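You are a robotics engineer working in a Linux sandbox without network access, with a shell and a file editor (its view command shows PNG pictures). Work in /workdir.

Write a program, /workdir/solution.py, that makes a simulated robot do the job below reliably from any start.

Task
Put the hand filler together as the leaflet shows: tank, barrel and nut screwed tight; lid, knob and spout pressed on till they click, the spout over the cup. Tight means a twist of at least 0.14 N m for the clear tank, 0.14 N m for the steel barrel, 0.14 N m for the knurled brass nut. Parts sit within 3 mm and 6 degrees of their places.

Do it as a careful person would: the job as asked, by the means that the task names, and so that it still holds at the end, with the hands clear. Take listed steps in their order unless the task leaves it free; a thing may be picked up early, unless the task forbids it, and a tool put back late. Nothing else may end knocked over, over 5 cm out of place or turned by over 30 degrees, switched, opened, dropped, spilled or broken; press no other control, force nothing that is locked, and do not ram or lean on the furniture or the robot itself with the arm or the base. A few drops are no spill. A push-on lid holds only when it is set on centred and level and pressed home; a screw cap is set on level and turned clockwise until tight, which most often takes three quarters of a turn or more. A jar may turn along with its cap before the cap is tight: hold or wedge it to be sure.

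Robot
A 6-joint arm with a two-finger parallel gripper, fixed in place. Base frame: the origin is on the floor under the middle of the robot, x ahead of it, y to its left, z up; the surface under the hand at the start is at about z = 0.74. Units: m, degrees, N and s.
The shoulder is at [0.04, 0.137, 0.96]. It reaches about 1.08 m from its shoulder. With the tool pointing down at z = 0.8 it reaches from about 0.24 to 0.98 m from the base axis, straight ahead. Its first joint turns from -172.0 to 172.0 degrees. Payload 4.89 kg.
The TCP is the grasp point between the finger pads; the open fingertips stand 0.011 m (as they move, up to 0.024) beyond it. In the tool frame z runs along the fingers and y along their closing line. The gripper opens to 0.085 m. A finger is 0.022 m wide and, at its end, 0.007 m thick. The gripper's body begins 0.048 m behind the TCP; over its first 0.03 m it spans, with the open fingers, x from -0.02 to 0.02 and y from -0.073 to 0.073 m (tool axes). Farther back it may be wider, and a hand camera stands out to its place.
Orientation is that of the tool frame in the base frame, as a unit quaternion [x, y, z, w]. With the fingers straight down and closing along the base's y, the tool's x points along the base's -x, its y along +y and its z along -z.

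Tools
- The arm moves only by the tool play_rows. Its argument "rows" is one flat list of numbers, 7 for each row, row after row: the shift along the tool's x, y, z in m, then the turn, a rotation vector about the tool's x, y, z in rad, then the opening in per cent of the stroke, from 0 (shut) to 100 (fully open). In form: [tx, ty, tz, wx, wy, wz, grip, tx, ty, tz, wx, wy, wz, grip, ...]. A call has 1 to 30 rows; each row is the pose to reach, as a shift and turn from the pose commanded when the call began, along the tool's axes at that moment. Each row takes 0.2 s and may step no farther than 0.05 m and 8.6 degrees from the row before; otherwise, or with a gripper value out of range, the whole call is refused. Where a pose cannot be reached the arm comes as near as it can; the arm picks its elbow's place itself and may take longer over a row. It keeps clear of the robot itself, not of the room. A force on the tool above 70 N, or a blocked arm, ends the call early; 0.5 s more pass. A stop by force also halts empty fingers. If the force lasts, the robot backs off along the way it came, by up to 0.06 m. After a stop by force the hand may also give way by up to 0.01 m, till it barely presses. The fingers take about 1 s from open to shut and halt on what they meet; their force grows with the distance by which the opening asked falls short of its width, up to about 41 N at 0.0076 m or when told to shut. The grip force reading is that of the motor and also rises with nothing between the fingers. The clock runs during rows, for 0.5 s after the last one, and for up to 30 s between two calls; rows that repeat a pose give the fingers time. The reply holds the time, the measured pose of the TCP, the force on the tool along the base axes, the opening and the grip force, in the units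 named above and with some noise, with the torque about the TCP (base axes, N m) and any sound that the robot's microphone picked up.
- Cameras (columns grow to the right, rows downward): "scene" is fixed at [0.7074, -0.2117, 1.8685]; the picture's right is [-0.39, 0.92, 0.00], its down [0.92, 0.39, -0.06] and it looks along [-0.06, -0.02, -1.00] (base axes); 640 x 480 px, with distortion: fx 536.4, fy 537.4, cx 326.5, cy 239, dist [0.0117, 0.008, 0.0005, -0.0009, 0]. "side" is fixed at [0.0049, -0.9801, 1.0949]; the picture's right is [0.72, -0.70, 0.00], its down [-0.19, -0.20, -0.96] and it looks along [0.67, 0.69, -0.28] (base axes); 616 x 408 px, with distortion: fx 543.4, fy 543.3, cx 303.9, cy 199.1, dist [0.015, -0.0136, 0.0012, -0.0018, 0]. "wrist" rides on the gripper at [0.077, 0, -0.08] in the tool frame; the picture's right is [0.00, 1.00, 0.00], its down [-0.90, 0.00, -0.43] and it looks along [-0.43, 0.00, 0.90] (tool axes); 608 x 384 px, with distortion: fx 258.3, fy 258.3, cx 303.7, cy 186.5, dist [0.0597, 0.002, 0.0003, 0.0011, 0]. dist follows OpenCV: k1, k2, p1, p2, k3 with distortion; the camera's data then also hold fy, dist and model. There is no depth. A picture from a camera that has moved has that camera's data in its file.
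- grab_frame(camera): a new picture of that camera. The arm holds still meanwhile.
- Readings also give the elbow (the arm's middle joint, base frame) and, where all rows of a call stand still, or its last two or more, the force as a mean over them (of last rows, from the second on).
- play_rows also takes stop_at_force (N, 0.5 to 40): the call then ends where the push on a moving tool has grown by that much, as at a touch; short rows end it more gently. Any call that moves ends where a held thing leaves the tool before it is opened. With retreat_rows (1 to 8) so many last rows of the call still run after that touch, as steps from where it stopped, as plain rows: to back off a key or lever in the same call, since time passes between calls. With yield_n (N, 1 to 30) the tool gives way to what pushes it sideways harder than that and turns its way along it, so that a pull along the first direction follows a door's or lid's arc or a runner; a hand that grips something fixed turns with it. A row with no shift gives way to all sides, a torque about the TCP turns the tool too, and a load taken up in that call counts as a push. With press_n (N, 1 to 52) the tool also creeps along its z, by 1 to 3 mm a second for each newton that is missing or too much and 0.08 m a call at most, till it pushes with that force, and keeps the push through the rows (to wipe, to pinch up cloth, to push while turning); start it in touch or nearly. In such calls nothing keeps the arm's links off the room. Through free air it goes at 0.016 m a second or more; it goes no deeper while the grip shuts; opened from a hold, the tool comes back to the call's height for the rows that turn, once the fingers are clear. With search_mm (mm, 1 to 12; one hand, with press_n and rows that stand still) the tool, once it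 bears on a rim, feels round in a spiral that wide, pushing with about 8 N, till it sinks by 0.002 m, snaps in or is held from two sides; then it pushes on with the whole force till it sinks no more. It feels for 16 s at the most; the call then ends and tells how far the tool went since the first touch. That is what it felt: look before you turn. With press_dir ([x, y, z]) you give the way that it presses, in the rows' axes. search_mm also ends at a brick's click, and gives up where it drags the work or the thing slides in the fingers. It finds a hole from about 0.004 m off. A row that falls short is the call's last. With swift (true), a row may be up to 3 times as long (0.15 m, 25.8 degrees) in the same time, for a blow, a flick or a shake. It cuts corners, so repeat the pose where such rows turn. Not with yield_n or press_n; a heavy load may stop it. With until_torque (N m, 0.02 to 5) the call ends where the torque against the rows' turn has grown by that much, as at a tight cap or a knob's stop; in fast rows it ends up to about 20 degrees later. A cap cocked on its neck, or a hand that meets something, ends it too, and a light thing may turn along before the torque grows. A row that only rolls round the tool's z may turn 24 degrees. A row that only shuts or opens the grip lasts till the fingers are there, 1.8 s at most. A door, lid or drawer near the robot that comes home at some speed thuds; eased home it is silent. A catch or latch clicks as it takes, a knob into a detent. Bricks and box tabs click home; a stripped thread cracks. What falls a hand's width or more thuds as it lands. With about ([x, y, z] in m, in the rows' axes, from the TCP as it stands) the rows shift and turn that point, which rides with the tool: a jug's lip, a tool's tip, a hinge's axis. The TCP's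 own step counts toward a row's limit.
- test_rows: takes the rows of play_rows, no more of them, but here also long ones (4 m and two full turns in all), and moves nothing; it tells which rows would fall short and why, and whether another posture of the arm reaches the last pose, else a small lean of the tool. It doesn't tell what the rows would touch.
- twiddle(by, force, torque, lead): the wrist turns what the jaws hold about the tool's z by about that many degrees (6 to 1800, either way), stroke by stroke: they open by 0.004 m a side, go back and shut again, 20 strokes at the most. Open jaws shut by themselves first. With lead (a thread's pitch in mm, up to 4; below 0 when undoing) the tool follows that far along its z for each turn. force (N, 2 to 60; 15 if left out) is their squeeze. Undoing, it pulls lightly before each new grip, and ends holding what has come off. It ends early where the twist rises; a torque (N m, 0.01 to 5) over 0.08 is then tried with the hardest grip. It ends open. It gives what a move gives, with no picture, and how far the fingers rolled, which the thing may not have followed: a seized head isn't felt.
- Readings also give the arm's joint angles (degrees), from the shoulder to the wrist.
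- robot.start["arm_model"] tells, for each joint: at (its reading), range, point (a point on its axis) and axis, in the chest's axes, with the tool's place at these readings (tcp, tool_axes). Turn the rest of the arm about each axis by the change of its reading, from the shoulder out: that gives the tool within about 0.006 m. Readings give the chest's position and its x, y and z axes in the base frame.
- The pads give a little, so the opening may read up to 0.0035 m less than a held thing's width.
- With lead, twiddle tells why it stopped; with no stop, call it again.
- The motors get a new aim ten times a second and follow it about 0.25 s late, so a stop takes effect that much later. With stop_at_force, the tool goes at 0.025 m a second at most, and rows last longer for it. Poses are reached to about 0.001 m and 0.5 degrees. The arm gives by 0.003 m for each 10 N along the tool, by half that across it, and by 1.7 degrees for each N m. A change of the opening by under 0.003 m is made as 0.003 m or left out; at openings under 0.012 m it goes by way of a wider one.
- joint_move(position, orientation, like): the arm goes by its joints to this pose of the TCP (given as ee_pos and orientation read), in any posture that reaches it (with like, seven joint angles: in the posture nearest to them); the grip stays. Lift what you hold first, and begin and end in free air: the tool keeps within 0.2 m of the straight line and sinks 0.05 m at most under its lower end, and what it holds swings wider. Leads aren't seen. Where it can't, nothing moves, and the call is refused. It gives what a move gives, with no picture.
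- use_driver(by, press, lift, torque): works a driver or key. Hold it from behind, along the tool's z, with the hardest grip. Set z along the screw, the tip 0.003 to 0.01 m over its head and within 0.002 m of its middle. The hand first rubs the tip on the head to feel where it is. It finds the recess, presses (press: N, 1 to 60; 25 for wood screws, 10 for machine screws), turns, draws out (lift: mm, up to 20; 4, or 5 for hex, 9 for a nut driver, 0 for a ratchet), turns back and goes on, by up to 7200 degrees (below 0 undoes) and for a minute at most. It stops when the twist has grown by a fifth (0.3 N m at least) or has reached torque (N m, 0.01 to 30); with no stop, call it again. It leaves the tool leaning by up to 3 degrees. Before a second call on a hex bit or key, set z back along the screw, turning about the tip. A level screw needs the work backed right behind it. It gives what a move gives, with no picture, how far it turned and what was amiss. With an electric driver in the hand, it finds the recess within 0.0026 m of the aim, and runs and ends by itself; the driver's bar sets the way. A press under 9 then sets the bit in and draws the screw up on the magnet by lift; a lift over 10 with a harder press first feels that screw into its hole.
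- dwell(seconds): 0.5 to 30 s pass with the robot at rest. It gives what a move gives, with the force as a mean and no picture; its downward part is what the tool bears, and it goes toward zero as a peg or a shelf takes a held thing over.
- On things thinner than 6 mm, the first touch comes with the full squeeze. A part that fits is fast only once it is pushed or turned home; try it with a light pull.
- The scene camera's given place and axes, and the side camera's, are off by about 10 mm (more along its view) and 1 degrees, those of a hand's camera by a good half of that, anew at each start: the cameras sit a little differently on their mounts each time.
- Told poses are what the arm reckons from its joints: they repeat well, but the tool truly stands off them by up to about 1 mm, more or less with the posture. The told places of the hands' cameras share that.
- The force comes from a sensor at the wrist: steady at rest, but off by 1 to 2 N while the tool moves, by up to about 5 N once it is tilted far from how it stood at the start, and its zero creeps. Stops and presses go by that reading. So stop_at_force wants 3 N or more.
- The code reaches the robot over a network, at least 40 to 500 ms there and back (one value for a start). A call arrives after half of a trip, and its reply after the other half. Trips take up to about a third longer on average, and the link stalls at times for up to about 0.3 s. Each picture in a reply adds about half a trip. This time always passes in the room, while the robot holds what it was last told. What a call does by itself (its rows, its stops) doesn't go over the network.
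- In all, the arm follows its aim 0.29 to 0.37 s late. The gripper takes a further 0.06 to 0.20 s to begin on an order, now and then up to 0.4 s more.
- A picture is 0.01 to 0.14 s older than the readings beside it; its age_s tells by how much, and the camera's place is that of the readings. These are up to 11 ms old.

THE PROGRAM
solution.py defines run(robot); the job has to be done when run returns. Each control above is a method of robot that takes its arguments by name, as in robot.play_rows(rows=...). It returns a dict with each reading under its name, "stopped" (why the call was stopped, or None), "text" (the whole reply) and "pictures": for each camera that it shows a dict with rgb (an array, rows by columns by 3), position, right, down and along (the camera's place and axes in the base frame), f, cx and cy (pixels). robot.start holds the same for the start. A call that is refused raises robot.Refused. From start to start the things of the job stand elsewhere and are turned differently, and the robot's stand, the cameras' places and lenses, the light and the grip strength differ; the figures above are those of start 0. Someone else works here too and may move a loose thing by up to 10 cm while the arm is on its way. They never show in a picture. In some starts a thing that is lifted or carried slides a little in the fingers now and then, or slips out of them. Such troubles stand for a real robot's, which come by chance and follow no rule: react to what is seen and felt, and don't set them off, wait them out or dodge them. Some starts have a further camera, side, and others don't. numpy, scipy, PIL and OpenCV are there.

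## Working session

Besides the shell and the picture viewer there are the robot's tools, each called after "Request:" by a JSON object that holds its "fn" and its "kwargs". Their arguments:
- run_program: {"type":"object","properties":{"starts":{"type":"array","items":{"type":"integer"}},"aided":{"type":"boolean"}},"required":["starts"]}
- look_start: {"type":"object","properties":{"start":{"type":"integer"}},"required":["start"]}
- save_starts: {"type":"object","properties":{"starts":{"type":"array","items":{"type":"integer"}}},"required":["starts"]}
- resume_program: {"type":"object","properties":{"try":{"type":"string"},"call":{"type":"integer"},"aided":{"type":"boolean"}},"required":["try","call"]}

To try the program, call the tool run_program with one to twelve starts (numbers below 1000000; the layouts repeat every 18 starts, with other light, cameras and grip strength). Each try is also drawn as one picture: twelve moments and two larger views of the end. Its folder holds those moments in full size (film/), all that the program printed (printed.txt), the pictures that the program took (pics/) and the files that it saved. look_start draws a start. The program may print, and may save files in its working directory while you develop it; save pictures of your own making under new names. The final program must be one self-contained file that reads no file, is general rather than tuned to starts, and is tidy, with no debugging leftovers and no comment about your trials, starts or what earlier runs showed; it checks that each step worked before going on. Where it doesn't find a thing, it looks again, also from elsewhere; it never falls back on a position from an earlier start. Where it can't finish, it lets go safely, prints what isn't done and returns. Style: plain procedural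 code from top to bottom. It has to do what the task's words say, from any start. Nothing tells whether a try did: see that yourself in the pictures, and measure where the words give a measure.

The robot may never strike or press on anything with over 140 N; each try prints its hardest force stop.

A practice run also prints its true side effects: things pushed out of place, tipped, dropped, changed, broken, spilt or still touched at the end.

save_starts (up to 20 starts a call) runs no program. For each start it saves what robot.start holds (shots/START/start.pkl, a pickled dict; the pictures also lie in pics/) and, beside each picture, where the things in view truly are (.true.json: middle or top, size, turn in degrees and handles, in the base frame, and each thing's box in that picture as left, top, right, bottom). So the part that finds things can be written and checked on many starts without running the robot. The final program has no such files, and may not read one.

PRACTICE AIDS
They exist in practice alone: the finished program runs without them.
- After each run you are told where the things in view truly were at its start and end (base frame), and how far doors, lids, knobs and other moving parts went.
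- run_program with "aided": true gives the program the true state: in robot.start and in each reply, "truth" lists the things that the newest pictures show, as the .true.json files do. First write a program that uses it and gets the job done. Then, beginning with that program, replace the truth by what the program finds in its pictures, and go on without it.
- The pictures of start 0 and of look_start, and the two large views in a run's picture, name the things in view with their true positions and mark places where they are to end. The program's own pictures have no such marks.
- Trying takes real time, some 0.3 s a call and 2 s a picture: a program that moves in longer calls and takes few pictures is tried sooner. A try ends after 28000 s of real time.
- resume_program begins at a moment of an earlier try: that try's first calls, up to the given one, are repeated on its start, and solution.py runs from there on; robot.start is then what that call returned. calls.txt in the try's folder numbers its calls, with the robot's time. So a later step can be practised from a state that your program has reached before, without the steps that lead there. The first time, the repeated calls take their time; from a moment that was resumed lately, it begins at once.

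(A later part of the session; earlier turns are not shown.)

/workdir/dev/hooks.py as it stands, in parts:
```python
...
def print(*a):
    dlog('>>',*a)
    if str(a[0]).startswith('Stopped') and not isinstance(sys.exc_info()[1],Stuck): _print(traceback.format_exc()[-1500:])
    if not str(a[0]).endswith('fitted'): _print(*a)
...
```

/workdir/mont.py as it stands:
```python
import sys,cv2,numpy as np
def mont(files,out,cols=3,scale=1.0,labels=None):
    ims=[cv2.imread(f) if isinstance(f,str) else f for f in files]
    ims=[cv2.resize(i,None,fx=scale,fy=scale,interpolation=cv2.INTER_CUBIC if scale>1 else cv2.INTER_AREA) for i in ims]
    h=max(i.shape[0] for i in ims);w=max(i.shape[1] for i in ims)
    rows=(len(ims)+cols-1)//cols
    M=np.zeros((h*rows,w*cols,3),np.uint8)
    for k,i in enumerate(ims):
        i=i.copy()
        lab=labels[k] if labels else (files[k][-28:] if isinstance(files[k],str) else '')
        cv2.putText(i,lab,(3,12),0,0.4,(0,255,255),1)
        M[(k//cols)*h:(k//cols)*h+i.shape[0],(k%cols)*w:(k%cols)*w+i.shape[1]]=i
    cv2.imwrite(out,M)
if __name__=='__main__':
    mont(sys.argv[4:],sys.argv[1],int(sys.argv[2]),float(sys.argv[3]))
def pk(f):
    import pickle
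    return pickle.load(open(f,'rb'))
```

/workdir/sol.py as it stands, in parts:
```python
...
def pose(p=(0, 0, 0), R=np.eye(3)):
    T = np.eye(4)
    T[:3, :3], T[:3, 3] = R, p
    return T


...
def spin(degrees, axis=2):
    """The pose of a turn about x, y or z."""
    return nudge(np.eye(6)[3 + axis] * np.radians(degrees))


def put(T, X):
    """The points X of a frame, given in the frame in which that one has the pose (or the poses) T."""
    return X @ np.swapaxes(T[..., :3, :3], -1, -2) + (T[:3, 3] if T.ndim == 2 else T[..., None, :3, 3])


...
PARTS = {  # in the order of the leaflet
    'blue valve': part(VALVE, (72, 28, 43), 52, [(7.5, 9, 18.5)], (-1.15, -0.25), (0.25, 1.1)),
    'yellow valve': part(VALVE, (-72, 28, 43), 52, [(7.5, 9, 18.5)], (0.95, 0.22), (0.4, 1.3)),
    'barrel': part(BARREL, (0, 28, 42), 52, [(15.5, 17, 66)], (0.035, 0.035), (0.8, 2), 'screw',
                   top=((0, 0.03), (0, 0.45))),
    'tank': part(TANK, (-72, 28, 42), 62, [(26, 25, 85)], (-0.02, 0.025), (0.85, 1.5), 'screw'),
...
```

Request:
{"fn": "run_program", "kwargs": {"starts": [200,201,202,203,204,205,206,207,208,209,210,211], "aided": false}}

```text
start 200: the program ran to its end; ended at 1505 s after 439 calls; force stops 0; side effects: none; picture: runs/032_start200/film.png
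truly, at the start (base frame, m): filler foot middle [0.633, 0.504, 0.766], turned 88.0 degrees; yellow valve middle [0.385, 0.594, 0.755], turned 83.0 degrees; blue valve middle [0.684, 0.25, 0.755], turned -10.0 degrees; green strainer middle [0.532, 0.727, 0.776], turned 121.0 degrees; brass spring middle [0.968, 0.16, 0.755], turned 19.0 degrees; piston middle [0.887, 0.328, 0.789], turned -54.0 degrees; red stop ring middle [0.796, 0.247, 0.752], turned 4.0 degrees; orange drip cup middle [0.399, 0.873, 0.758], turned 135.0 degrees; clear tank middle [0.46, 0.81, 0.772], turned 33.0 degrees; black tank lid middle [0.423, 0.638, 0.759], turned 139.0 degrees; steel barrel middle [0.733, 0.335, 0.763], turned -156.0 degrees; knurled brass nut middle [0.722, 0.213, 0.754], turned -156.0 degrees; black palm knob middle [0.852, 0.044, 0.751], turned 21.0 degrees; white spout middle [0.903, 0.262, 0.756], turned 65.0 degrees; filler fittings board middle [0.818, 0.278, 0.755], turned -54.0 degrees
truly, at the end (base frame, m): filler foot middle [0.632, 0.503, 0.766], turned 88.0 degrees; yellow valve middle [0.601, 0.433, 0.792], turned -27.0 degrees; blue valve middle [0.607, 0.577, 0.792], turned 8.0 degrees; green strainer middle [0.6, 0.432, 0.836], turned 103.0 degrees; brass spring middle [0.603, 0.506, 0.811], turned 39.0 degrees; piston middle [0.604, 0.505, 0.867], turned -48.0 degrees; red stop ring middle [0.604, 0.504, 0.871], turned 20.0 degrees; orange drip cup middle [0.668, 0.574, 0.765], turned 87.0 degrees; clear tank middle [0.601, 0.433, 0.825], turned 21.0 degrees; black tank lid middle [0.601, 0.433, 0.873], turned 117.0 degrees; steel barrel middle [0.604, 0.504, 0.821], turned -17.0 degrees; knurled brass nut middle [0.604, 0.504, 0.857], turned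 35.0 degrees; black palm knob middle [0.604, 0.505, 0.907], turned 75.0 degrees; white spout middle [0.632, 0.575, 0.805], turned 87.0 degrees; hand filler leaflet middle [0.77, 0.74, 0.873], turned -46.0 degrees; filler parts board middle [0.423, 0.685, 0.749], turned -45.0 degrees
blue valve: fitted
yellow valve: fitted
barrel: fitted
tank: fitted
spring: fitted
strainer: fitted
piston: fitted
lid: fitted
nut: fitted
ring: fitted
knob: the knob left the fingers
knob: fitted
cup: fitted
spout: the spout left the fingers
spout: the fingers met something on the way to the spout
spout: fitted
The hand filler is together.

start 201: the program ran to its end; ended at 1297 s after 467 calls; force stops 0; side effects: none; picture: runs/032_start201/film.png
truly, at the start (base frame, m): filler foot middle [0.384, 0.563, 0.766], turned 107.0 degrees; yellow valve middle [0.098, 0.443, 0.753], turned -80.0 degrees; blue valve middle [0.565, 0.413, 0.749], turned 75.0 degrees; green strainer middle [0.055, 0.633, 0.776], turned -67.0 degrees; brass spring middle [0.562, 0.581, 0.761], turned -114.0 degrees; piston middle [0.673, 0.677, 0.789], turned -2.0 degrees; red stop ring middle [0.825, 0.659, 0.746], turned -35.0 degrees; orange drip cup middle [-0.031, 0.594, 0.764], turned -97.0 degrees; clear tank middle [0.022, 0.741, 0.766], turned -99.0 degrees; black tank lid middle [-0.001, 0.516, 0.759], turned 41.0 degrees; steel barrel middle [0.623, 0.698, 0.763], turned -73.0 degrees; knurled brass nut middle [0.65, 0.488, 0.754], turned 113.0 degrees; black palm knob middle [0.558, 0.34, 0.751], turned -38.0 degrees; white spout middle [0.755, 0.593, 0.756], turned -105.0 degrees; filler fittings board middle [0.671, 0.592, 0.755], turned -2.0 degrees
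truly, at the end (base frame, m): filler foot middle [0.384, 0.563, 0.766], turned 106.0 degrees; yellow valve middle [0.377, 0.485, 0.792], turned 178.0 degrees; blue valve middle [0.336, 0.624, 0.792], turned 111.0 degrees; green strainer middle [0.376, 0.485, 0.836], turned -99.0 degrees; brass spring middle [0.357, 0.555, 0.811], turned -88.0 degrees; piston middle [0.357, 0.555, 0.867], turned 8.0 degrees; red stop ring middle [0.356, 0.555, 0.871], turned -18.0 degrees; orange drip cup middle [0.396, 0.642, 0.765], turned -155.0 degrees; clear tank middle [0.377, 0.486, 0.825], turned -122.0 degrees; black tank lid middle [0.377, 0.486, 0.873], turned 8.0 degrees; steel barrel middle [0.357, 0.555, 0.821], turned 8.0 degrees; knurled brass nut middle [0.357, 0.555, 0.857], turned -43.0 degrees; black palm knob middle [0.357, 0.555, 0.907], turned -16.0 degrees; white spout middle [0.361, 0.631, 0.805], turned 105.0 degrees; hand filler leaflet middle [0.354, 0.861, 0.873], turned -1.0 degrees; filler fittings board middle [0.671, 0.592, 0.755], turned -2.0 degrees
blue valve: fitted
yellow valve: the yellow valve left the fingers
yellow valve: the yellow valve left the fingers
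yellow valve: fitted
barrel: fitted
tank: fitted
spring: fitted
strainer: fitted
piston: fitted
lid: fitted
nut: fitted
ring: fitted
knob: fitted
cup: fitted
spout: fitted
The hand filler is together.

start 202: the program ran to its end; ended at 1182 s after 408 calls; force stops 0; side effects: none; picture: runs/032_start202/film.png
truly, at the start (base frame, m): filler foot middle [0.642, -0.316, 0.766], turned 175.0 degrees; yellow valve middle [0.513, 0.159, 0.755], turned 27.0 degrees; blue valve middle [0.406, -0.559, 0.749], turned -69.0 degrees; green strainer middle [0.741, 0.045, 0.776], turned -49.0 degrees; brass spring middle [0.699, -0.673, 0.761], turned -122.0 degrees; piston middle [0.724, -0.57, 0.789], turned -91.0 degrees; red stop ring middle [0.683, -0.623, 0.752], turned -108.0 degrees; orange drip cup middle [0.594, -0.114, 0.758], turned 173.0 degrees; clear tank middle [0.705, 0.131, 0.772], turned -133.0 degrees; black tank lid middle [0.572, 0.127, 0.759], turned -78.0 degrees; steel barrel middle [0.68, -0.462, 0.762], turned 160.0 degrees; knurled brass nut middle [0.345, -0.542, 0.748], turned 140.0 degrees; black palm knob middle [0.474, -0.714, 0.751], turned 42.0 degrees; white spout middle [0.572, -0.572, 0.756], turned 137.0 degrees; filler parts board middle [0.623, 0.076, 0.749], turned -78.0 degrees; hand filler leaflet middle [0.92, -0.214, 0.873], turned -94.0 degrees
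truly, at the end (base frame, m): filler foot middle [0.642, -0.316, 0.766], turned 175.0 degrees; yellow valve middle [0.712, -0.35, 0.792], turned -5.0 degrees; blue valve middle [0.568, -0.338, 0.792], turned -53.0 degrees; green strainer middle [0.711, -0.351, 0.836], turned -75.0 degrees; brass spring middle [0.64, -0.345, 0.811], turned -75.0 degrees; piston middle [0.64, -0.344, 0.867], turned -91.0 degrees; red stop ring middle [0.64, -0.344, 0.871], turned -101.0 degrees; orange drip cup middle [0.573, -0.277, 0.765], turned 153.0 degrees; clear tank middle [0.711, -0.35, 0.825], turned -73.0 degrees; black tank lid middle [0.711, -0.35, 0.873], turned -109.0 degrees; steel barrel middle [0.64, -0.344, 0.821], turned 125.0 degrees; knurled brass nut middle [0.64, -0.344, 0.857], turned -8.0 degrees; black palm knob middle [0.64, -0.344, 0.907], turned 87.0 degrees; white spout middle [0.57, -0.313, 0.805], turned 175.0 degrees; filler fittings board middle [0.639, -0.568, 0.755], turned -91.0 degrees; hand filler leaflet middle [0.92, -0.214, 0.873], turned -94.0 degrees
blue valve: fitted
yellow valve: fitted
barrel: fitted
tank: fitted
spring: fitted
strainer: fitted
piston: fitted
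lid: fitted
nut: fitted
ring: fitted
knob: the knob left the fingers
knob: fitted
cup: fitted
spout: fitted
The hand filler is together.

start 203: the program ran to its end; ended at 1218 s after 395 calls; force stops 0; side effects: none; picture: runs/032_start203/film.png
truly, at the start (base frame, m): filler foot middle [0.658, -0.262, 0.766], turned 174.0 degrees; yellow valve middle [0.531, 0.112, 0.755], turned 153.0 degrees; blue valve middle [0.513, -0.52, 0.755], turned 31.0 degrees; green strainer middle [0.688, 0.013, 0.776], turned -67.0 degrees; brass spring middle [0.612, -0.526, 0.761], turned -70.0 degrees; piston middle [0.718, -0.575, 0.789], turned -90.0 degrees; red stop ring middle [0.647, -0.661, 0.752], turned -11.0 degrees; orange drip cup middle [0.612, -0.066, 0.764], turned 144.0 degrees; clear tank middle [0.701, 0.111, 0.788], turned -87.0 degrees; black tank lid middle [0.602, 0.064, 0.759], turned -72.0 degrees; steel barrel middle [0.831, -0.527, 0.756], turned 3.0 degrees; knurled brass nut middle [0.525, -0.583, 0.754], turned 83.0 degrees; black palm knob middle [0.418, -0.444, 0.751], turned 107.0 degrees; white spout middle [0.748, -0.642, 0.756], turned -81.0 degrees
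truly, at the end (base frame, m): filler foot middle [0.658, -0.262, 0.766], turned 174.0 degrees; yellow valve middle [0.727, -0.296, 0.792], turned 125.0 degrees; blue valve middle [0.584, -0.283, 0.792], turned -7.0 degrees; green strainer middle [0.727, -0.296, 0.836], turned -95.0 degrees; brass spring middle [0.656, -0.29, 0.811], turned -33.0 degrees; piston middle [0.655, -0.29, 0.867], turned -76.0 degrees; red stop ring middle [0.655, -0.289, 0.871], turned 7.0 degrees; orange drip cup middle [0.59, -0.221, 0.765], turned 114.0 degrees; clear tank middle [0.727, -0.297, 0.825], turned 72.0 degrees; black tank lid middle [0.727, -0.297, 0.873], turned -97.0 degrees; steel barrel middle [0.655, -0.289, 0.821], turned -27.0 degrees; knurled brass nut middle [0.655, -0.289, 0.857], turned 127.0 degrees; black palm knob middle [0.655, -0.29, 0.907], turned 132.0 degrees; white spout middle [0.586, -0.257, 0.805], turned 175.0 degrees; filler parts board middle [0.634, 0.042, 0.749], turned -87.0 degrees; hand filler leaflet middle [0.909, -0.263, 0.873], turned -92.0 degrees
blue valve: fitted
yellow valve: fitted
barrel: fitted
tank: fitted
spring: fitted
strainer: fitted
piston: fitted
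lid: fitted
nut: fitted
ring: fitted
knob: fitted
cup: fitted
spout: fitted
The hand filler is together.

start 204: the program ran to its end; ended at 1367 s after 456 calls; force stops 0; side effects: none; picture: runs/032_start204/film.png
truly, at the start (base frame, m): filler foot middle [0.346, 0.666, 0.766], turned 88.0 degrees; yellow valve middle [0.145, 0.476, 0.749], turned 75.0 degrees; blue valve middle [0.627, 0.507, 0.755], turned 104.0 degrees; green strainer middle [0.159, 0.713, 0.776], turned -154.0 degrees; brass spring middle [0.77, 0.573, 0.754], turned 91.0 degrees; piston middle [0.675, 0.718, 0.789], turned 0.0 degrees; red stop ring middle [0.627, 0.59, 0.752], turned -42.0 degrees; orange drip cup middle [0.213, 0.636, 0.758], turned -67.0 degrees; clear tank middle [0.044, 0.709, 0.772], turned -92.0 degrees; black tank lid middle [0.034, 0.596, 0.759], turned -23.0 degrees; steel barrel middle [0.673, 0.641, 0.762], turned -27.0 degrees; knurled brass nut middle [0.7, 0.45, 0.748], turned 24.0 degrees; black palm knob middle [0.538, 0.45, 0.751], turned 94.0 degrees; white spout middle [0.731, 0.616, 0.756], turned -84.0 degrees; filler parts board middle [0.065, 0.633, 0.749], turned 0.0 degrees; hand filler leaflet middle [0.328, 0.915, 0.873], turned -4.0 degrees
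truly, at the end (base frame, m): filler foot middle [0.346, 0.666, 0.766], turned 88.0 degrees; yellow valve middle [0.315, 0.595, 0.792], turned 45.0 degrees; blue valve middle [0.321, 0.739, 0.792], turned 98.0 degrees; green strainer middle [0.314, 0.595, 0.836], turned -167.0 degrees; brass spring middle [0.317, 0.668, 0.811], turned 87.0 degrees; piston middle [0.318, 0.667, 0.867], turned 8.0 degrees; red stop ring middle [0.318, 0.668, 0.871], turned -25.0 degrees; orange drip cup middle [0.383, 0.737, 0.765], turned -108.0 degrees; clear tank middle [0.315, 0.596, 0.825], turned 29.0 degrees; black tank lid middle [0.315, 0.596, 0.873], turned -44.0 degrees; steel barrel middle [0.318, 0.668, 0.821], turned 64.0 degrees; knurled brass nut middle [0.318, 0.668, 0.857], turned -117.0 degrees; black palm knob middle [0.318, 0.667, 0.907], turned 124.0 degrees; white spout middle [0.347, 0.739, 0.805], turned 89.0 degrees; hand filler leaflet middle [0.328, 0.915, 0.873], turned -4.0 degrees; filler fittings board middle [0.675, 0.633, 0.755], turned 0.0 degrees
blue valve: fitted
yellow valve: fitted
barrel: fitted
tank: fitted
spring: fitted
strainer: fitted
piston: fitted
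lid: fitted
nut: fitted
ring: fitted
knob: fitted
cup: fitted
spout: fitted
The hand filler is together.

start 205: the program ran to its end; ended at 1285 s after 445 calls; force stops 0; side effects: none; picture: runs/032_start205/film.png
truly, at the start (base frame, m): filler foot middle [0.699, -0.339, 0.766], turned -8.0 degrees; yellow valve middle [0.597, -0.205, 0.749], turned 111.0 degrees; blue valve middle [0.574, -0.712, 0.755], turned 72.0 degrees; green strainer middle [0.666, -0.079, 0.776], turned -133.0 degrees; brass spring middle [0.741, -0.59, 0.755], turned -3.0 degrees; piston middle [0.74, -0.7, 0.789], turned -101.0 degrees; red stop ring middle [0.675, -0.653, 0.752], turned 9.0 degrees; orange drip cup middle [0.804, -0.213, 0.758], turned -2.0 degrees; clear tank middle [0.709, 0.074, 0.772], turned -106.0 degrees; black tank lid middle [0.622, 0.005, 0.759], turned 42.0 degrees; steel barrel middle [0.839, -0.683, 0.756], turned -110.0 degrees; knurled brass nut middle [0.562, -0.556, 0.755], turned 120.0 degrees; black palm knob middle [0.529, -0.754, 0.757], turned -159.0 degrees; white spout middle [0.625, -0.769, 0.758], turned -94.0 degrees; filler parts board middle [0.667, -0.027, 0.749], turned -85.0 degrees
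truly, at the end (base frame, m): filler foot middle [0.699, -0.339, 0.766], turned -8.0 degrees; yellow valve middle [0.632, -0.301, 0.792], turned 109.0 degrees; blue valve middle [0.774, -0.321, 0.792], turned 95.0 degrees; green strainer middle [0.631, -0.3, 0.836], turned -153.0 degrees; brass spring middle [0.702, -0.311, 0.811], turned 116.0 degrees; piston middle [0.702, -0.311, 0.867], turned -95.0 degrees; red stop ring middle [0.703, -0.311, 0.871], turned 33.0 degrees; orange drip cup middle [0.765, -0.382, 0.765], turned -64.0 degrees; clear tank middle [0.631, -0.301, 0.825], turned -75.0 degrees; black tank lid middle [0.631, -0.301, 0.873], turned 19.0 degrees; steel barrel middle [0.703, -0.311, 0.821], turned 174.0 degrees; knurled brass nut middle [0.703, -0.311, 0.857], turned -48.0 degrees; black palm knob middle [0.702, -0.311, 0.907], turned -166.0 degrees; white spout middle [0.77, -0.346, 0.805], turned -8.0 degrees; hand filler leaflet middle [0.982, -0.377, 0.873], turned -91.0 degrees; filler fittings board middle [0.655, -0.683, 0.755], turned -101.0 degrees
blue valve: fitted
yellow valve: fitted
barrel: the barrel left the fingers
barrel: fitted
tank: fitted
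spring: fitted
strainer: fitted
piston: fitted
lid: fitted
nut: fitted
ring: fitted
knob: fitted
cup: fitted
spout: fitted
The hand filler is together.

start 206: the program ran to its end; ended at 1455 s after 446 calls; force stops 0; side effects: none; picture: runs/032_start206/film.png
truly, at the start (base frame, m): filler foot middle [0.575, -0.185, 0.766], turned -160.0 degrees; yellow valve middle [0.506, 0.164, 0.755], turned -125.0 degrees; blue valve middle [0.545, -0.379, 0.749], turned -27.0 degrees; green strainer middle [0.693, 0.065, 0.776], turned 148.0 degrees; brass spring middle [0.569, -0.536, 0.761], turned 90.0 degrees; piston middle [0.718, -0.525, 0.789], turned -90.0 degrees; red stop ring middle [0.603, -0.672, 0.746], turned 82.0 degrees; orange drip cup middle [0.584, 0.084, 0.764], turned 157.0 degrees; clear tank middle [0.732, 0.372, 0.766], turned -107.0 degrees; black tank lid middle [0.586, 0.165, 0.759], turned -67.0 degrees; steel barrel middle [0.634, -0.508, 0.762], turned 165.0 degrees; knurled brass nut middle [0.429, -0.41, 0.748], turned -38.0 degrees; black palm knob middle [0.476, -0.578, 0.751], turned -92.0 degrees; white spout middle [0.747, -0.443, 0.756], turned -87.0 degrees; filler parts board middle [0.62, 0.083, 0.749], turned -88.0 degrees
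truly, at the end (base frame, m): filler foot middle [0.575, -0.184, 0.766], turned -159.0 degrees; yellow valve middle [0.653, -0.185, 0.792], turned -151.0 degrees; blue valve middle [0.517, -0.235, 0.792], turned 0.0 degrees; green strainer middle [0.652, -0.185, 0.836], turned 131.0 degrees; brass spring middle [0.585, -0.211, 0.811], turned 109.0 degrees; piston middle [0.585, -0.211, 0.867], turned -89.0 degrees; red stop ring middle [0.585, -0.211, 0.871], turned 111.0 degrees; orange drip cup middle [0.496, -0.177, 0.765], turned 125.0 degrees; clear tank middle [0.652, -0.185, 0.825], turned 134.0 degrees; black tank lid middle [0.652, -0.185, 0.873], turned -99.0 degrees; steel barrel middle [0.585, -0.211, 0.821], turned 141.0 degrees; knurled brass nut middle [0.585, -0.211, 0.857], turned -176.0 degrees; black palm knob middle [0.585, -0.211, 0.907], turned -126.0 degrees; white spout middle [0.509, -0.212, 0.805], turned -160.0 degrees; filler parts board middle [0.62, 0.083, 0.749], turned -88.0 degrees; hand filler leaflet middle [0.889, -0.118, 0.873], turned -91.0 degrees
blue valve: fitted
yellow valve: fitted
barrel: fitted
tank: fitted
spring: fitted
strainer: fitted
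piston: fitted
lid: fitted
nut: the nut left the fingers
nut: fitted
ring: the ring left the fingers
ring: fitted
knob: fitted
cup: fitted
spout: fitted
The hand filler is together.

start 207: the program ran to its end; ended at 1371 s after 473 calls; force stops 0; side effects: none; picture: runs/032_start207/film.png
truly, at the start (base frame, m): filler foot middle [0.632, -0.306, 0.766], turned 19.0 degrees; yellow valve middle [0.51, -0.158, 0.749], turned 93.0 degrees; blue valve middle [0.479, -0.746, 0.749], turned 137.0 degrees; green strainer middle [0.692, -0.04, 0.776], turned 60.0 degrees; brass spring middle [0.711, -0.465, 0.748], turned -3.0 degrees; piston middle [0.718, -0.625, 0.789], turned -90.0 degrees; red stop ring middle [0.656, -0.708, 0.752], turned 128.0 degrees; orange drip cup middle [0.618, -0.091, 0.764], turned 25.0 degrees; clear tank middle [0.72, 0.097, 0.772], turned -56.0 degrees; black tank lid middle [0.6, 0.021, 0.759], turned -5.0 degrees; steel barrel middle [0.739, -0.558, 0.762], turned -123.0 degrees; knurled brass nut middle [0.553, -0.598, 0.754], turned -63.0 degrees; black palm knob middle [0.415, -0.63, 0.751], turned -146.0 degrees; white spout middle [0.768, -0.73, 0.755], turned -21.0 degrees
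truly, at the end (base frame, m): filler foot middle [0.632, -0.306, 0.766], turned 19.0 degrees; yellow valve middle [0.554, -0.303, 0.792], turned 85.0 degrees; blue valve middle [0.691, -0.257, 0.792], turned 109.0 degrees; green strainer middle [0.554, -0.302, 0.836], turned 39.0 degrees; brass spring middle [0.622, -0.28, 0.811], turned 76.0 degrees; piston middle [0.622, -0.279, 0.867], turned -88.0 degrees; red stop ring middle [0.622, -0.28, 0.871], turned 151.0 degrees; orange drip cup middle [0.711, -0.315, 0.765], turned -8.0 degrees; clear tank middle [0.554, -0.303, 0.825], turned 133.0 degrees; black tank lid middle [0.554, -0.303, 0.873], turned -36.0 degrees; steel barrel middle [0.623, -0.28, 0.821], turned 128.0 degrees; knurled brass nut middle [0.623, -0.28, 0.857], turned 140.0 degrees; black palm knob middle [0.622, -0.279, 0.907], turned -117.0 degrees; white spout middle [0.699, -0.281, 0.805], turned 19.0 degrees; hand filler leaflet middle [0.914, -0.337, 0.873], turned -93.0 degrees; filler parts board middle [0.643, -0.003, 0.749], turned -93.0 degrees
blue valve: fitted
yellow valve: fitted
barrel: fitted
tank: fitted
spring: fitted
strainer: fitted
piston: fitted
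lid: fitted
nut: fitted
ring: fitted
knob: the knob left the fingers
knob: fitted
cup: fitted
spout: the spout left the fingers
spout: fitted
The hand filler is together.

start 208: the program ran to its end; ended at 1193 s after 400 calls; force stops 0; side effects: none; picture: runs/032_start208/film.png
truly, at the start (base frame, m): filler foot middle [0.584, -0.194, 0.766], turned 5.0 degrees; yellow valve middle [0.516, 0.084, 0.755], turned -40.0 degrees; blue valve middle [0.507, -0.572, 0.755], turned -2.0 degrees; green strainer middle [0.739, 0.085, 0.776], turned 16.0 degrees; brass spring middle [0.755, -0.61, 0.765], turned -58.0 degrees; piston middle [0.724, -0.479, 0.789], turned -92.0 degrees; red stop ring middle [0.639, -0.62, 0.746], turned -48.0 degrees; orange drip cup middle [0.649, 0.007, 0.764], turned -126.0 degrees; clear tank middle [0.715, 0.156, 0.788], turned -94.0 degrees; black tank lid middle [0.588, 0.104, 0.759], turned -62.0 degrees; steel barrel middle [0.741, -0.434, 0.763], turned -176.0 degrees; knurled brass nut middle [0.473, -0.372, 0.748], turned -153.0 degrees; black palm knob middle [0.562, -0.52, 0.757], turned 113.0 degrees; white spout middle [0.695, -0.558, 0.768], turned -92.0 degrees; filler parts board middle [0.641, 0.095, 0.749], turned -94.0 degrees; hand filler leaflet middle [0.917, -0.157, 0.873], turned -91.0 degrees
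truly, at the end (base frame, m): filler foot middle [0.584, -0.194, 0.766], turned 5.0 degrees; yellow valve middle [0.51, -0.171, 0.792], turned -78.0 degrees; blue valve middle [0.654, -0.159, 0.792], turned 32.0 degrees; green strainer middle [0.509, -0.172, 0.836], turned -24.0 degrees; brass spring middle [0.583, -0.166, 0.811], turned -41.0 degrees; piston middle [0.582, -0.165, 0.867], turned -77.0 degrees; red stop ring middle [0.582, -0.165, 0.871], turned 17.0 degrees; orange drip cup middle [0.659, -0.221, 0.765], turned 177.0 degrees; clear tank middle [0.51, -0.172, 0.825], turned 60.0 degrees; black tank lid middle [0.51, -0.172, 0.873], turned -103.0 degrees; steel barrel middle [0.582, -0.166, 0.821], turned -73.0 degrees; knurled brass nut middle [0.582, -0.166, 0.857], turned 19.0 degrees; black palm knob middle [0.582, -0.165, 0.907], turned 142.0 degrees; white spout middle [0.655, -0.185, 0.805], turned 5.0 degrees; filler fittings board middle [0.639, -0.476, 0.755], turned -92.0 degrees; hand filler leaflet middle [0.917, -0.157, 0.873], turned -91.0 degrees
blue valve: fitted
yellow valve: fitted
barrel: fitted
tank: fitted
spring: fitted
strainer: fitted
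piston: fitted
lid: fitted
nut: fitted
ring: fitted
knob: fitted
cup: fitted
spout: fitted
The hand filler is together.

start 209: the program ran to its end; ended at 1133 s after 396 calls; force stops 0; side effects: none; picture: runs/032_start209/film.png
truly, at the start (base frame, m): filler foot middle [0.734, -0.309, 0.766], turned -92.0 degrees; yellow valve middle [0.583, -0.132, 0.755], turned -56.0 degrees; blue valve middle [0.61, -0.599, 0.755], turned -82.0 degrees; green strainer middle [0.744, -0.121, 0.776], turned 22.0 degrees; brass spring middle [0.696, -0.559, 0.761], turned -176.0 degrees; piston middle [0.787, -0.607, 0.789], turned -89.0 degrees; red stop ring middle [0.774, -0.55, 0.752], turned -177.0 degrees; orange drip cup middle [0.792, -0.022, 0.764], turned 87.0 degrees; clear tank middle [0.646, -0.112, 0.772], turned -113.0 degrees; black tank lid middle [0.657, 0.006, 0.759], turned 44.0 degrees; steel barrel middle [0.653, -0.593, 0.762], turned 99.0 degrees; knurled brass nut middle [0.498, -0.518, 0.748], turned 17.0 degrees; black palm knob middle [0.41, -0.568, 0.751], turned -30.0 degrees; white spout middle [0.679, -0.686, 0.756], turned 129.0 degrees
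truly, at the end (base frame, m): filler foot middle [0.733, -0.309, 0.766], turned -91.0 degrees; yellow valve middle [0.763, -0.238, 0.792], turned -86.0 degrees; blue valve middle [0.76, -0.381, 0.792], turned -99.0 degrees; green strainer middle [0.762, -0.237, 0.836], turned 14.0 degrees; brass spring middle [0.761, -0.309, 0.811], turned -171.0 degrees; piston middle [0.761, -0.31, 0.867], turned -82.0 degrees; red stop ring middle [0.761, -0.31, 0.871], turned -106.0 degrees; orange drip cup middle [0.698, -0.38, 0.765], turned 82.0 degrees; clear tank middle [0.763, -0.237, 0.825], turned -48.0 degrees; black tank lid middle [0.763, -0.237, 0.873], turned 24.0 degrees; steel barrel middle [0.761, -0.309, 0.821], turned 154.0 degrees; knurled brass nut middle [0.761, -0.309, 0.857], turned -136.0 degrees; black palm knob middle [0.761, -0.31, 0.907], turned 12.0 degrees; white spout middle [0.734, -0.38, 0.805], turned -93.0 degrees; filler fittings board middle [0.702, -0.608, 0.755], turned -89.0 degrees; hand filler leaflet middle [0.983, -0.331, 0.873], turned -90.0 degrees
blue valve: fitted
yellow valve: fitted
barrel: fitted
tank: fitted
spring: fitted
strainer: fitted
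piston: fitted
lid: fitted
nut: fitted
ring: fitted
knob: fitted
cup: fitted
spout: fitted
The hand filler is together.

start 210: the program ran to its end; ended at 1573 s after 519 calls; force stops 0; side effects: none; picture: runs/032_start210/film.png
truly, at the start (base frame, m): filler foot middle [0.603, -0.198, 0.766], turned -73.0 degrees; yellow valve middle [0.481, 0.019, 0.755], turned 178.0 degrees; blue valve middle [0.359, -0.545, 0.749], turned 17.0 degrees; green strainer middle [0.656, -0.002, 0.776], turned -146.0 degrees; brass spring middle [0.752, -0.486, 0.762], turned -18.0 degrees; piston middle [0.718, -0.475, 0.789], turned -90.0 degrees; red stop ring middle [0.762, -0.33, 0.746], turned -112.0 degrees; orange drip cup middle [0.585, 0.11, 0.764], turned -77.0 degrees; clear tank middle [0.812, 0.074, 0.765], turned -6.0 degrees; black tank lid middle [0.584, 0.18, 0.759], turned -102.0 degrees; steel barrel middle [0.743, -0.388, 0.761], turned -145.0 degrees; knurled brass nut middle [0.529, -0.451, 0.754], turned 125.0 degrees; black palm knob middle [0.529, -0.578, 0.757], turned 162.0 degrees; white spout middle [0.627, -0.541, 0.756], turned 7.0 degrees; filler parts board middle [0.592, 0.115, 0.749], turned -101.0 degrees
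truly, at the end (base frame, m): filler foot middle [0.603, -0.197, 0.766], turned -73.0 degrees; yellow valve middle [0.609, -0.121, 0.792], turned 165.0 degrees; blue valve middle [0.65, -0.258, 0.792], turned 74.0 degrees; green strainer middle [0.608, -0.121, 0.836], turned -162.0 degrees; brass spring middle [0.629, -0.189, 0.811], turned -56.0 degrees; piston middle [0.63, -0.189, 0.867], turned -83.0 degrees; red stop ring middle [0.63, -0.189, 0.871], turned -50.0 degrees; orange drip cup middle [0.591, -0.276, 0.765], turned -123.0 degrees; clear tank middle [0.609, -0.12, 0.825], turned -13.0 degrees; black tank lid middle [0.609, -0.12, 0.873], turned -64.0 degrees; steel barrel middle [0.63, -0.189, 0.821], turned -42.0 degrees; knurled brass nut middle [0.63, -0.189, 0.857], turned -162.0 degrees; black palm knob middle [0.63, -0.189, 0.907], turned -130.0 degrees; white spout middle [0.625, -0.265, 0.805], turned -76.0 degrees; filler fittings board middle [0.633, -0.475, 0.755], turned -90.0 degrees; hand filler leaflet middle [0.914, -0.149, 0.873], turned -94.0 degrees
blue valve: fitted
yellow valve: fitted
barrel: fitted
tank: the tank left the fingers
tank: the tank left the fingers
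tank: fitted
spring: the spring left the fingers
spring: fitted
strainer: fitted
piston: fitted
lid: the lid left the fingers
lid: fitted
nut: fitted
ring: fitted
knob: fitted
cup: fitted
spout: fitted
The hand filler is together.

start 211: the program ran to its end; ended at 1275 s after 414 calls; force stops 0; side effects: none; picture: runs/032_start211/film.png
truly, at the start (base frame, m): filler foot middle [0.697, 0.271, 0.766], turned -58.0 degrees; yellow valve middle [0.349, 0.47, 0.755], turned -43.0 degrees; blue valve middle [0.957, -0.094, 0.755], turned -132.0 degrees; green strainer middle [0.633, 0.477, 0.776], turned -21.0 degrees; brass spring middle [0.969, 0.054, 0.761], turned 18.0 degrees; piston middle [0.985, 0.101, 0.789], turned -45.0 degrees; red stop ring middle [0.846, 0.065, 0.752], turned 109.0 degrees; orange drip cup middle [0.529, 0.479, 0.764], turned 108.0 degrees; clear tank middle [0.6, 0.592, 0.766], turned 39.0 degrees; black tank lid middle [0.435, 0.465, 0.759], turned 140.0 degrees; steel barrel middle [0.976, -0.028, 0.762], turned 125.0 degrees; knurled brass nut middle [0.781, -0.181, 0.748], turned 21.0 degrees; black palm knob middle [0.907, -0.054, 0.757], turned -101.0 degrees; white spout middle [1.058, 0.004, 0.756], turned -42.0 degrees; filler parts board middle [0.493, 0.464, 0.749], turned -43.0 degrees
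truly, at the end (base frame, m): filler foot middle [0.697, 0.271, 0.766], turned -57.0 degrees; yellow valve middle [0.681, 0.346, 0.792], turned -71.0 degrees; blue valve middle [0.759, 0.225, 0.792], turned -117.0 degrees; green strainer middle [0.681, 0.346, 0.836], turned -29.0 degrees; brass spring middle [0.72, 0.285, 0.811], turned -11.0 degrees; piston middle [0.721, 0.286, 0.867], turned -34.0 degrees; red stop ring middle [0.721, 0.286, 0.871], turned 92.0 degrees; orange drip cup middle [0.707, 0.192, 0.765], turned 96.0 degrees; clear tank middle [0.682, 0.346, 0.825], turned -2.0 degrees; black tank lid middle [0.682, 0.346, 0.873], turned 116.0 degrees; steel barrel middle [0.72, 0.286, 0.821], turned -147.0 degrees; knurled brass nut middle [0.72, 0.286, 0.857], turned -119.0 degrees; black palm knob middle [0.721, 0.286, 0.907], turned -67.0 degrees; white spout middle [0.738, 0.211, 0.805], turned -57.0 degrees; hand filler leaflet middle [0.95, 0.409, 0.873], turned -44.0 degrees; filler fittings board middle [0.925, 0.041, 0.755], turned -45.0 degrees
blue valve: fitted
yellow valve: fitted
barrel: fitted
tank: fitted
spring: fitted
strainer: fitted
piston: fitted
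lid: fitted
nut: fitted
ring: fitted
knob: fitted
cup: fitted
spout: fitted
The hand filler is together.
```

```bash
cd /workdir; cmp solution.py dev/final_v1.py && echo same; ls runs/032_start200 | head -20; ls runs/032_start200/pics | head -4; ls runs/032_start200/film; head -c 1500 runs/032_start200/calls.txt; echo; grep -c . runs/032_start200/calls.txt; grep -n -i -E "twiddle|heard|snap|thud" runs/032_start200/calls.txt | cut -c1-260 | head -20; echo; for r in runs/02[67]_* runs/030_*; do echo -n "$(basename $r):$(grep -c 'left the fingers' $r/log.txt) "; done
```

```text
same
calls.txt
film
film.png
pics
printed.txt
solution.py
000_scene.json
000_scene.png
000_side.json
000_side.png
00_0s.png
01_24s.png
02_97s.png
03_133s.png
04_176s.png
05_257s.png
06_394s.png
07_620s.png
08_768s.png
09_998s.png
10_1365s.png
11_1505s.png
1 3.4 s play_rows
2 3.9 s grab_frame
3 8.0 s play_rows
4 8.4 s grab_frame
5 12.5 s play_rows
6 13.0 s grab_frame
7 15.5 s play_rows
8 16.0 s grab_frame
9 18.5 s play_rows
10 19.0 s grab_frame
11 21.5 s play_rows
12 22.1 s grab_frame
13 24.4 s play_rows
14 24.9 s grab_frame
15 27.4 s play_rows
16 27.9 s grab_frame
17 30.3 s play_rows
18 30.9 s grab_frame
19 33.4 s play_rows
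20 33.8 s grab_frame
21 41.2 s play_rows
22 42.8 s play_rows
23 43.3 s grab_frame
24 47.6 s play_rows
25 48.1 s grab_frame
26 52.3 s play_rows
27 52.9 s grab_frame
28 57.3 s play_rows
29 57.8 s grab_frame
30 90.8 s play_rows
31 91.3 s grab_frame
32 97.3 s play_rows
33 97.8 s grab_frame
34 109.6 s play_rows
35 110.1 s grab_frame
36 112.2 s play_rows
37 114.7 s play_rows
38 116.8 s play_rows
39 119.5 s play_rows
40 125.8 s play_rows
41 126.3 s grab_frame
42 128.4 s play_rows
43 131.1 s play_rows
44 133.2 s play_rows
45 135.4 s play_rows
46 137.4 s play_rows
47 137.9 s grab_frame
48 143.8 s play_rows
49 144.4 s grab_frame
50 149.6 s play_rows
51 150.2 s grab_frame
52 156.2 s play_rows
53 156.7 s grab_frame
54 165.9 s play_rows
55 166.3 s grab_frame
56 168.6 s play_rows
57 171.2 s play_rows
58 173.5 s play_rows
59 176.1 s play_rows
60 180.3 s play_rows
61 184.3 s play_rows
62 184.8 s grab_frame
63 187.0 s play_rows
64 189.9 s play_rows
65 191.7 s play_rows
66 194.0 s play_rows
67 196.1 s play_rows
68 196.5 s grab_frame
69 202.7 s play_rows
70 203.1 s grab_frame
71 208.4 s play_rows
72 208.9 s grab_frame
73 214.
439
102:102 371.9 s twiddle
145:145 580.5 s twiddle
263:263 998.4 s twiddle

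026_start108:0 026_start109:0 026_start110:0 026_start111:3 026_start114:0 026_start115:1 026_start120:2 026_start121:3 027_start112:0 027_start116:2 027_start117:3 027_start119:0 027_start122:0 027_start123:0 027_start124:0 027_start125:4 030_start109:0 030_start111:3 030_start112:0 030_start114:0 030_start115:1 030_start126:0 030_start128:0 030_start131:0 030_start136:0 030_start138:0 
```

View /workdir/runs/032_start210/film.png

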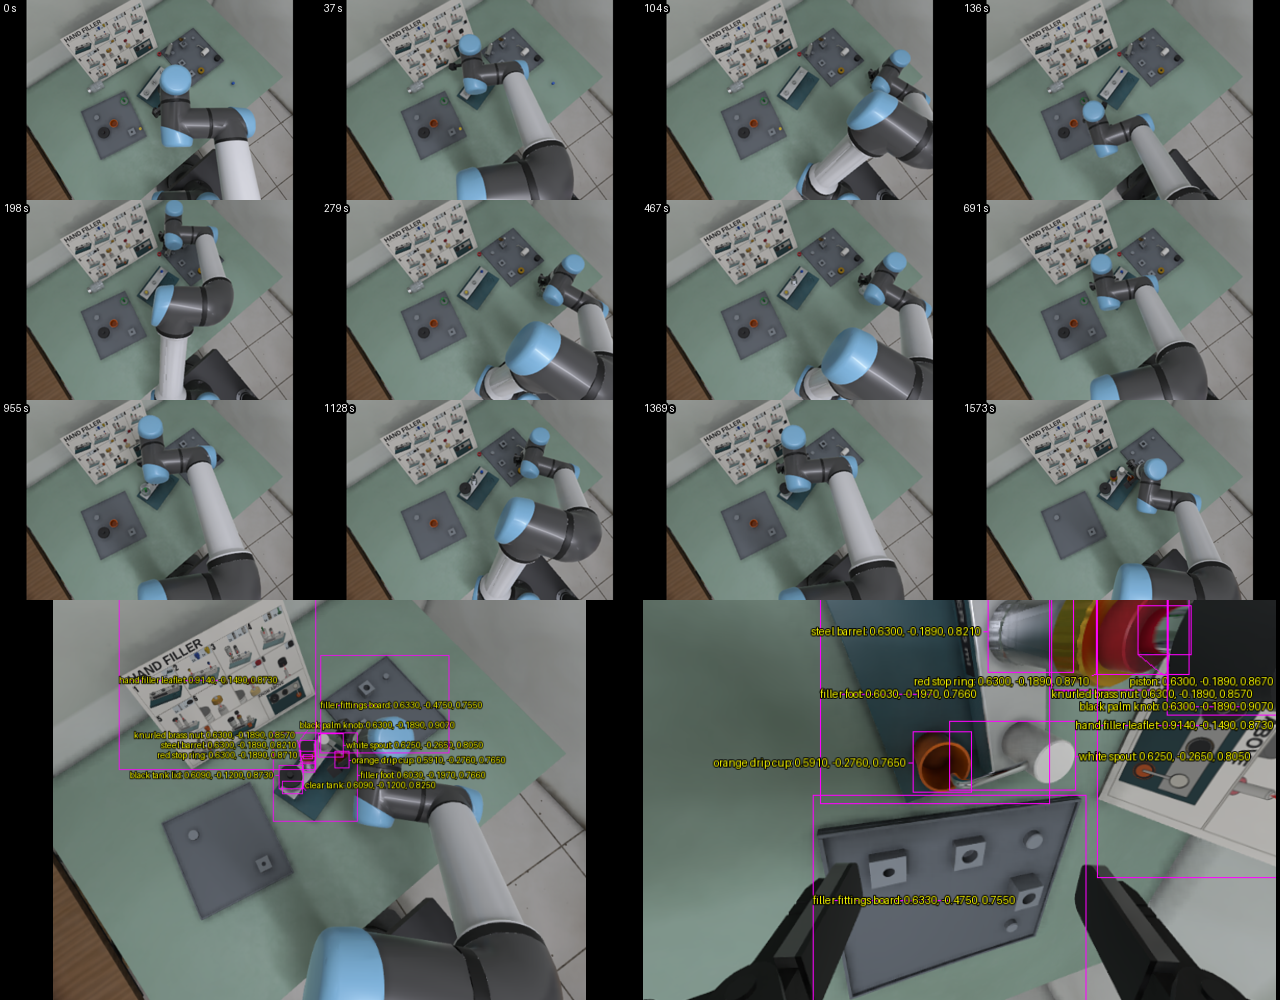

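```bash
cd /workdir; cat > meas.py <<'E'
"""Rows: start | foot x y yaw | xyz of yellow blue strainer spring piston ring cup tank lid barrel nut knob spout | spout yaw"""
import sys, numpy as np
from sol import PARTS, spin, pose, put
N=['yellow valve','blue valve','strainer','spring','piston','ring','cup','tank','lid','barrel','nut','knob','spout']
for l in open(sys.argv[1]):
    v=[float(x) for x in l.split()]; F=pose([v[1]/1e3,v[2]/1e3,.74])@spin(v[3]); X=np.array(v[4:43]).reshape(13,3)/1e3
    E=np.array([X[k]-put(F,PARTS[n]['seat']+[0,-0.0255*(n=='spout'),PARTS[n]['height']/2]) for k,n in enumerate(N)])*1e3
    d=np.linalg.norm(E,axis=1); print(int(v[0]),'worst %.1f mm (%s), worst height %.1f mm, spout turned %+.0f deg'%(d.max(),N[d.argmax()],abs(E[:,2]).max(),(v[43]-v[3]+180)%360-180))
E
cat > m032.txt <<'E'
200 632 503 88 601 433 792 607 577 792 600 432 836 603 506 811 604 505 867 604 504 871 668 574 765 601 433 825 601 433 873 604 504 821 604 504 857 604 505 907 632 575 805 87
201 384 563 106 377 485 792 336 624 792 376 485 836 357 555 811 357 555 867 356 555 871 396 642 765 377 486 825 377 486 873 357 555 821 357 555 857 357 555 907 361 631 805 105
202 642 -316 175 712 -350 792 568 -338 792 711 -351 836 640 -345 811 640 -344 867 640 -344 871 573 -277 765 711 -350 825 711 -350 873 640 -344 821 640 -344 857 640 -344 907 570 -313 805 175
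203 658 -262 174 727 -296 792 584 -283 792 727 -296 836 656 -290 811 655 -290 867 655 -289 871 590 -221 765 727 -297 825 727 -297 873 655 -289 821 655 -289 857 655 -290 907 586 -257 805 175
204 346 666 88 315 595 792 321 739 792 314 595 836 317 668 811 318 667 867 318 668 871 383 737 765 315 596 825 315 596 873 318 668 821 318 668 857 318 667 907 347 739 805 89
205 699 -339 -8 632 -301 792 774 -321 792 631 -300 836 702 -311 811 702 -311 867 703 -311 871 765 -382 765 631 -301 825 631 -301 873 703 -311 821 703 -311 857 702 -311 907 770 -346 805 -8
206 575 -184 -159 653 -185 792 517 -235 792 652 -185 836 585 -211 811 585 -211 867 585 -211 871 496 -177 765 652 -185 825 652 -185 873 585 -211 821 585 -211 857 585 -211 907 509 -212 805 -160
207 632 -306 19 554 -303 792 691 -257 792 554 -302 836 622 -280 811 622 -279 867 622 -280 871 711 -315 765 554 -303 825 554 -303 873 623 -280 821 623 -280 857 622 -279 907 699 -281 805 19
208 584 -194 5 510 -171 792 654 -159 792 509 -172 836 583 -166 811 582 -165 867 582 -165 871 659 -221 765 510 -172 825 510 -172 873 582 -166 821 582 -166 857 582 -165 907 655 -185 805 5
209 733 -309 -91 763 -238 792 760 -381 792 762 -237 836 761 -309 811 761 -310 867 761 -310 871 698 -380 765 763 -237 825 763 -237 873 761 -309 821 761 -309 857 761 -310 907 734 -380 805 -93
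210 603 -197 -73 609 -121 792 650 -258 792 608 -121 836 629 -189 811 630 -189 867 630 -189 871 591 -276 765 609 -120 825 609 -120 873 630 -189 821 630 -189 857 630 -189 907 625 -265 805 -76
211 697 271 -57 681 346 792 759 225 792 681 346 836 720 285 811 721 286 867 721 286 871 707 192 765 682 346 825 682 346 873 720 286 821 720 286 857 721 286 907 738 211 805 -57
E
python meas.py m032.txt; for r in runs/032_*; do echo -n "$(grep -c twiddle $r/calls.txt) "; done; echo twiddles
grep -h -B2 "left the fingers" runs/02[67]_*/log.txt runs/030_*/log.txt | grep -v "^--" | cut -c1-150 | head -70
python - <<'E'
import glob,cv2,numpy as np
from mont import mont
ims=[]
for r in sorted(glob.glob('runs/032_*')):
    f=sorted(glob.glob(r+'/pics/*wrist.png'))[-4]; ims.append(cv2.resize(cv2.imread(f),None,fx=0.75,fy=0.75))
mont(ims,'v/a.png',3,labels=[str(s) for s in range(200,212)])
E
```

```text
200 worst 2.3 mm (spring), worst height 0.5 mm, spout turned -1 deg
201 worst 1.4 mm (strainer), worst height 0.5 mm, spout turned -1 deg
202 worst 1.2 mm (spring), worst height 0.5 mm, spout turned +0 deg
203 worst 1.5 mm (yellow valve), worst height 0.5 mm, spout turned +1 deg
204 worst 1.5 mm (strainer), worst height 0.5 mm, spout turned +1 deg
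205 worst 1.4 mm (strainer), worst height 0.5 mm, spout turned +0 deg
206 worst 1.3 mm (blue valve), worst height 0.5 mm, spout turned -1 deg
207 worst 1.3 mm (strainer), worst height 0.5 mm, spout turned +0 deg
208 worst 1.4 mm (spring), worst height 0.5 mm, spout turned +0 deg
209 worst 1.2 mm (spout), worst height 0.5 mm, spout turned -2 deg
210 worst 1.5 mm (spout), worst height 0.5 mm, spout turned -3 deg
211 worst 1.3 mm (spring), worst height 0.5 mm, spout turned +0 deg
3 3 3 3 3 3 3 3 3 3 3 3 twiddles
 110   264   prelook 0.60 shift [ 0.1 -0.1  0. ] err [ 0.3 -0.6  1.4] lean 89/89 v37
 114   272   ~ play_rows stopped in row 4: the held thing left the tool  F [-0.9 -0.5 -0.7] gap 0.0   
 114   272   >> barrel: the barrel left the fingers
 198   545   prelook 0.25 shift [0.1 0.2 0. ] err [ 0.2 -0.1  0.5] lean 0/0 v58
 202   553   ~ play_rows stopped in row 6: the held thing left the tool  F [-0.8 -0.2 -0.5] gap 24.8   
 202   553   >> tank: the tank left the fingers
 393  1148   pick -> gap 34.0 F [-0.3 -0.7 -0.6] 
 394  1151   ~ play_rows stopped in row 12: the held thing left the tool ['heard: thud'] F [ 0.1 -1.4  0.2] gap 0.0   
 394  1151   >> knob: the knob left the fingers
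  78   189   prelook 0.37 shift [-0.2 -0.1 -0. ] err [-1.6  0.6  1.2] lean 90/91 v29
  82   196   ~ play_rows stopped in row 5: the held thing left the tool  F [0.6 1.4 0. ] gap 0.0   
  82   196   >> barrel: the barrel left the fingers
  80   193   pick -> gap 30.0 F [ 0.1  0.1 -3.1] 
  82   200   ~ play_rows stopped in row 9: the held thing left the tool  F [ 0.5 -0.7  0.5] gap 0.0   
  82   200   >> barrel: the barrel left the fingers
 397  1200   prelook 0.63 shift [-0.1 -0.8  0. ] err [ 0.5 -1.5  1. ] lean 90/90 v108
 401  1208   ~ play_rows stopped in row 7: the held thing left the tool  F [ 1.2 -0.7  3.7] gap 0.0   
 401  1208   >> spout: the spout left the fingers
 332   959   pick -> gap 33.6 F [0.  0.5 0.3] 
 333   960   ~ play_rows stopped in row 4: the held thing left the tool  F [-0.1  0.5  0.7] gap 0.0   
 333   960   >> knob: the knob left the fingers
 344   982   prelook 0.46 shift [ 0.1 -0.1 -0. ] err [ 0.4 -0.5 -0.3] lean 0/0 v98
 348   989   ~ play_rows stopped in row 7: the held thing left the tool  F [-0.1  0.3  0.4] gap 0.0   
 348   989   >> knob: the knob left the fingers
 395  1073   pick -> gap 38.8 F [0.2 0.1 0.3] 
 396  1078   ~ play_rows stopped in row 19: the held thing left the tool  F [0.2 0.3 0.5] gap 19.2   
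 396  1078   >> cup: the cup left the fingers
 292   906   prelook 0.57 shift [0.2 0.1 0. ] err [-0.1 -0.8 -0.1] lean 0/0 v82
 296   912   ~ play_rows stopped in row 7: the held thing left the tool  F [ 0.3  0.9 -0.4] gap 0.0   
 296   912   >> knob: the knob left the fingers
 306   931   pick -> gap 33.5 F [ 0.5  1.  -0.7] 
 307   933   ~ play_rows stopped in row 7: the held thing left the tool  F [ 0.1  0.9 -0.6] gap 0.0   
 307   933   >> knob: the knob left the fingers
 134   394   prelook 0.47 shift [ 0.2 -0.7  0. ] err [-0.1 -1.   0.5] lean 0/0 v41
 138   402   ~ play_rows stopped in row 7: the held thing left the tool  F [-0.1  0.   0.1] gap 26.0   
 138   402   >> tank: the tank left the fingers
 152   436   pick -> gap 52.0 F [-0.9 -1.3 -1.8] 
 154   444   ~ play_rows stopped in row 15: the held thing left the tool ['heard: thud'] F [ 0.3 -1.  -0.7] gap 29.2   
 154   444   >> tank: the tank left the fingers
 417  1198   pick -> gap 29.6 F [ 0.1 -0.5 -0.3] 
 419  1205   ~ play_rows stopped in row 9: the held thing left the tool  F [0.4 1.1 0.4] gap 0.0   
 419  1205   >> spout: the spout left the fingers
 262   736   prelook 0.53 shift [ 0.5 -0.7  0. ] err [-0.1 -0.9  0. ] lean 0/0 v73
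 266   743   ~ play_rows stopped in row 7: the held thing left the tool  F [ 0.1  0.3 -0.8] gap 3.6   
 266   743   >> nut: the nut left the fingers
 425  1162   pick -> gap 28.8 F [-0.4  0.1 -1.1] 
 426  1165   ~ play_rows stopped in row 14: the held thing left the tool  F [0.  0.1 0. ] gap 0.0   
 426  1165   >> spout: the spout left the fingers
 468  1263   pick -> gap 29.2 F [ 0.2  0.2 -0.8] 
 469  1267   ~ play_rows stopped in row 12: the held thing left the tool ['heard: thud'] F [-0.1  0.3  0.1] gap 0.0   
 469  1267   >> spout: the spout left the fingers
 517  1374   >> spout: the spout did not go into its seat
 519  1382   ~ play_rows stopped in row 10: the held thing left the tool ['heard: thud, thud'] F [ 0.  -0.1 -0.1] gap 0.0   
 519  1382   >> spout: the spout left the fingers
  55   133   prelook 0.60 shift [-0.   0.1 -0. ] err [-0.6 -0.5  1.9] lean 91/90 v23
  59   140   ~ play_rows stopped in row 3: the held thing left the tool  F [-0.5 -0.4  0.4] gap 0.0   
  59   140   >> yellow valve: the yellow valve left the fingers
 119   281   prelook 0.63 shift [-0.1  0.1 -0. ] err [ 0.4 -0.4  1.2] lean 89/89 v38
 123   289   ~ play_rows stopped in row 7: the held thing left the tool  F [-0.7 -0.1  0. ] gap 0.0   
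 123   289   >> barrel: the barrel left the fingers
 460  1325   pick -> gap 29.7 F [-0.1 -1.4 -1. ] 
 461  1329   ~ play_rows stopped in row 17: the held thing left the tool ['heard: thud'] F [ 0.2 -1.3 -0.4] gap 0.0   
 461  1329   >> spout: the spout left the fingers
  78   188   prelook 0.40 shift [-0.6  0.3 -0. ] err [-1.7  0.8  0.9] lean 89/91 v29
  82   195   ~ play_rows stopped in row 5: the held thing left the tool  F [0.7 0.8 0.2] gap 0.0   
  82   195   >> barrel: the barrel left the fingers
```

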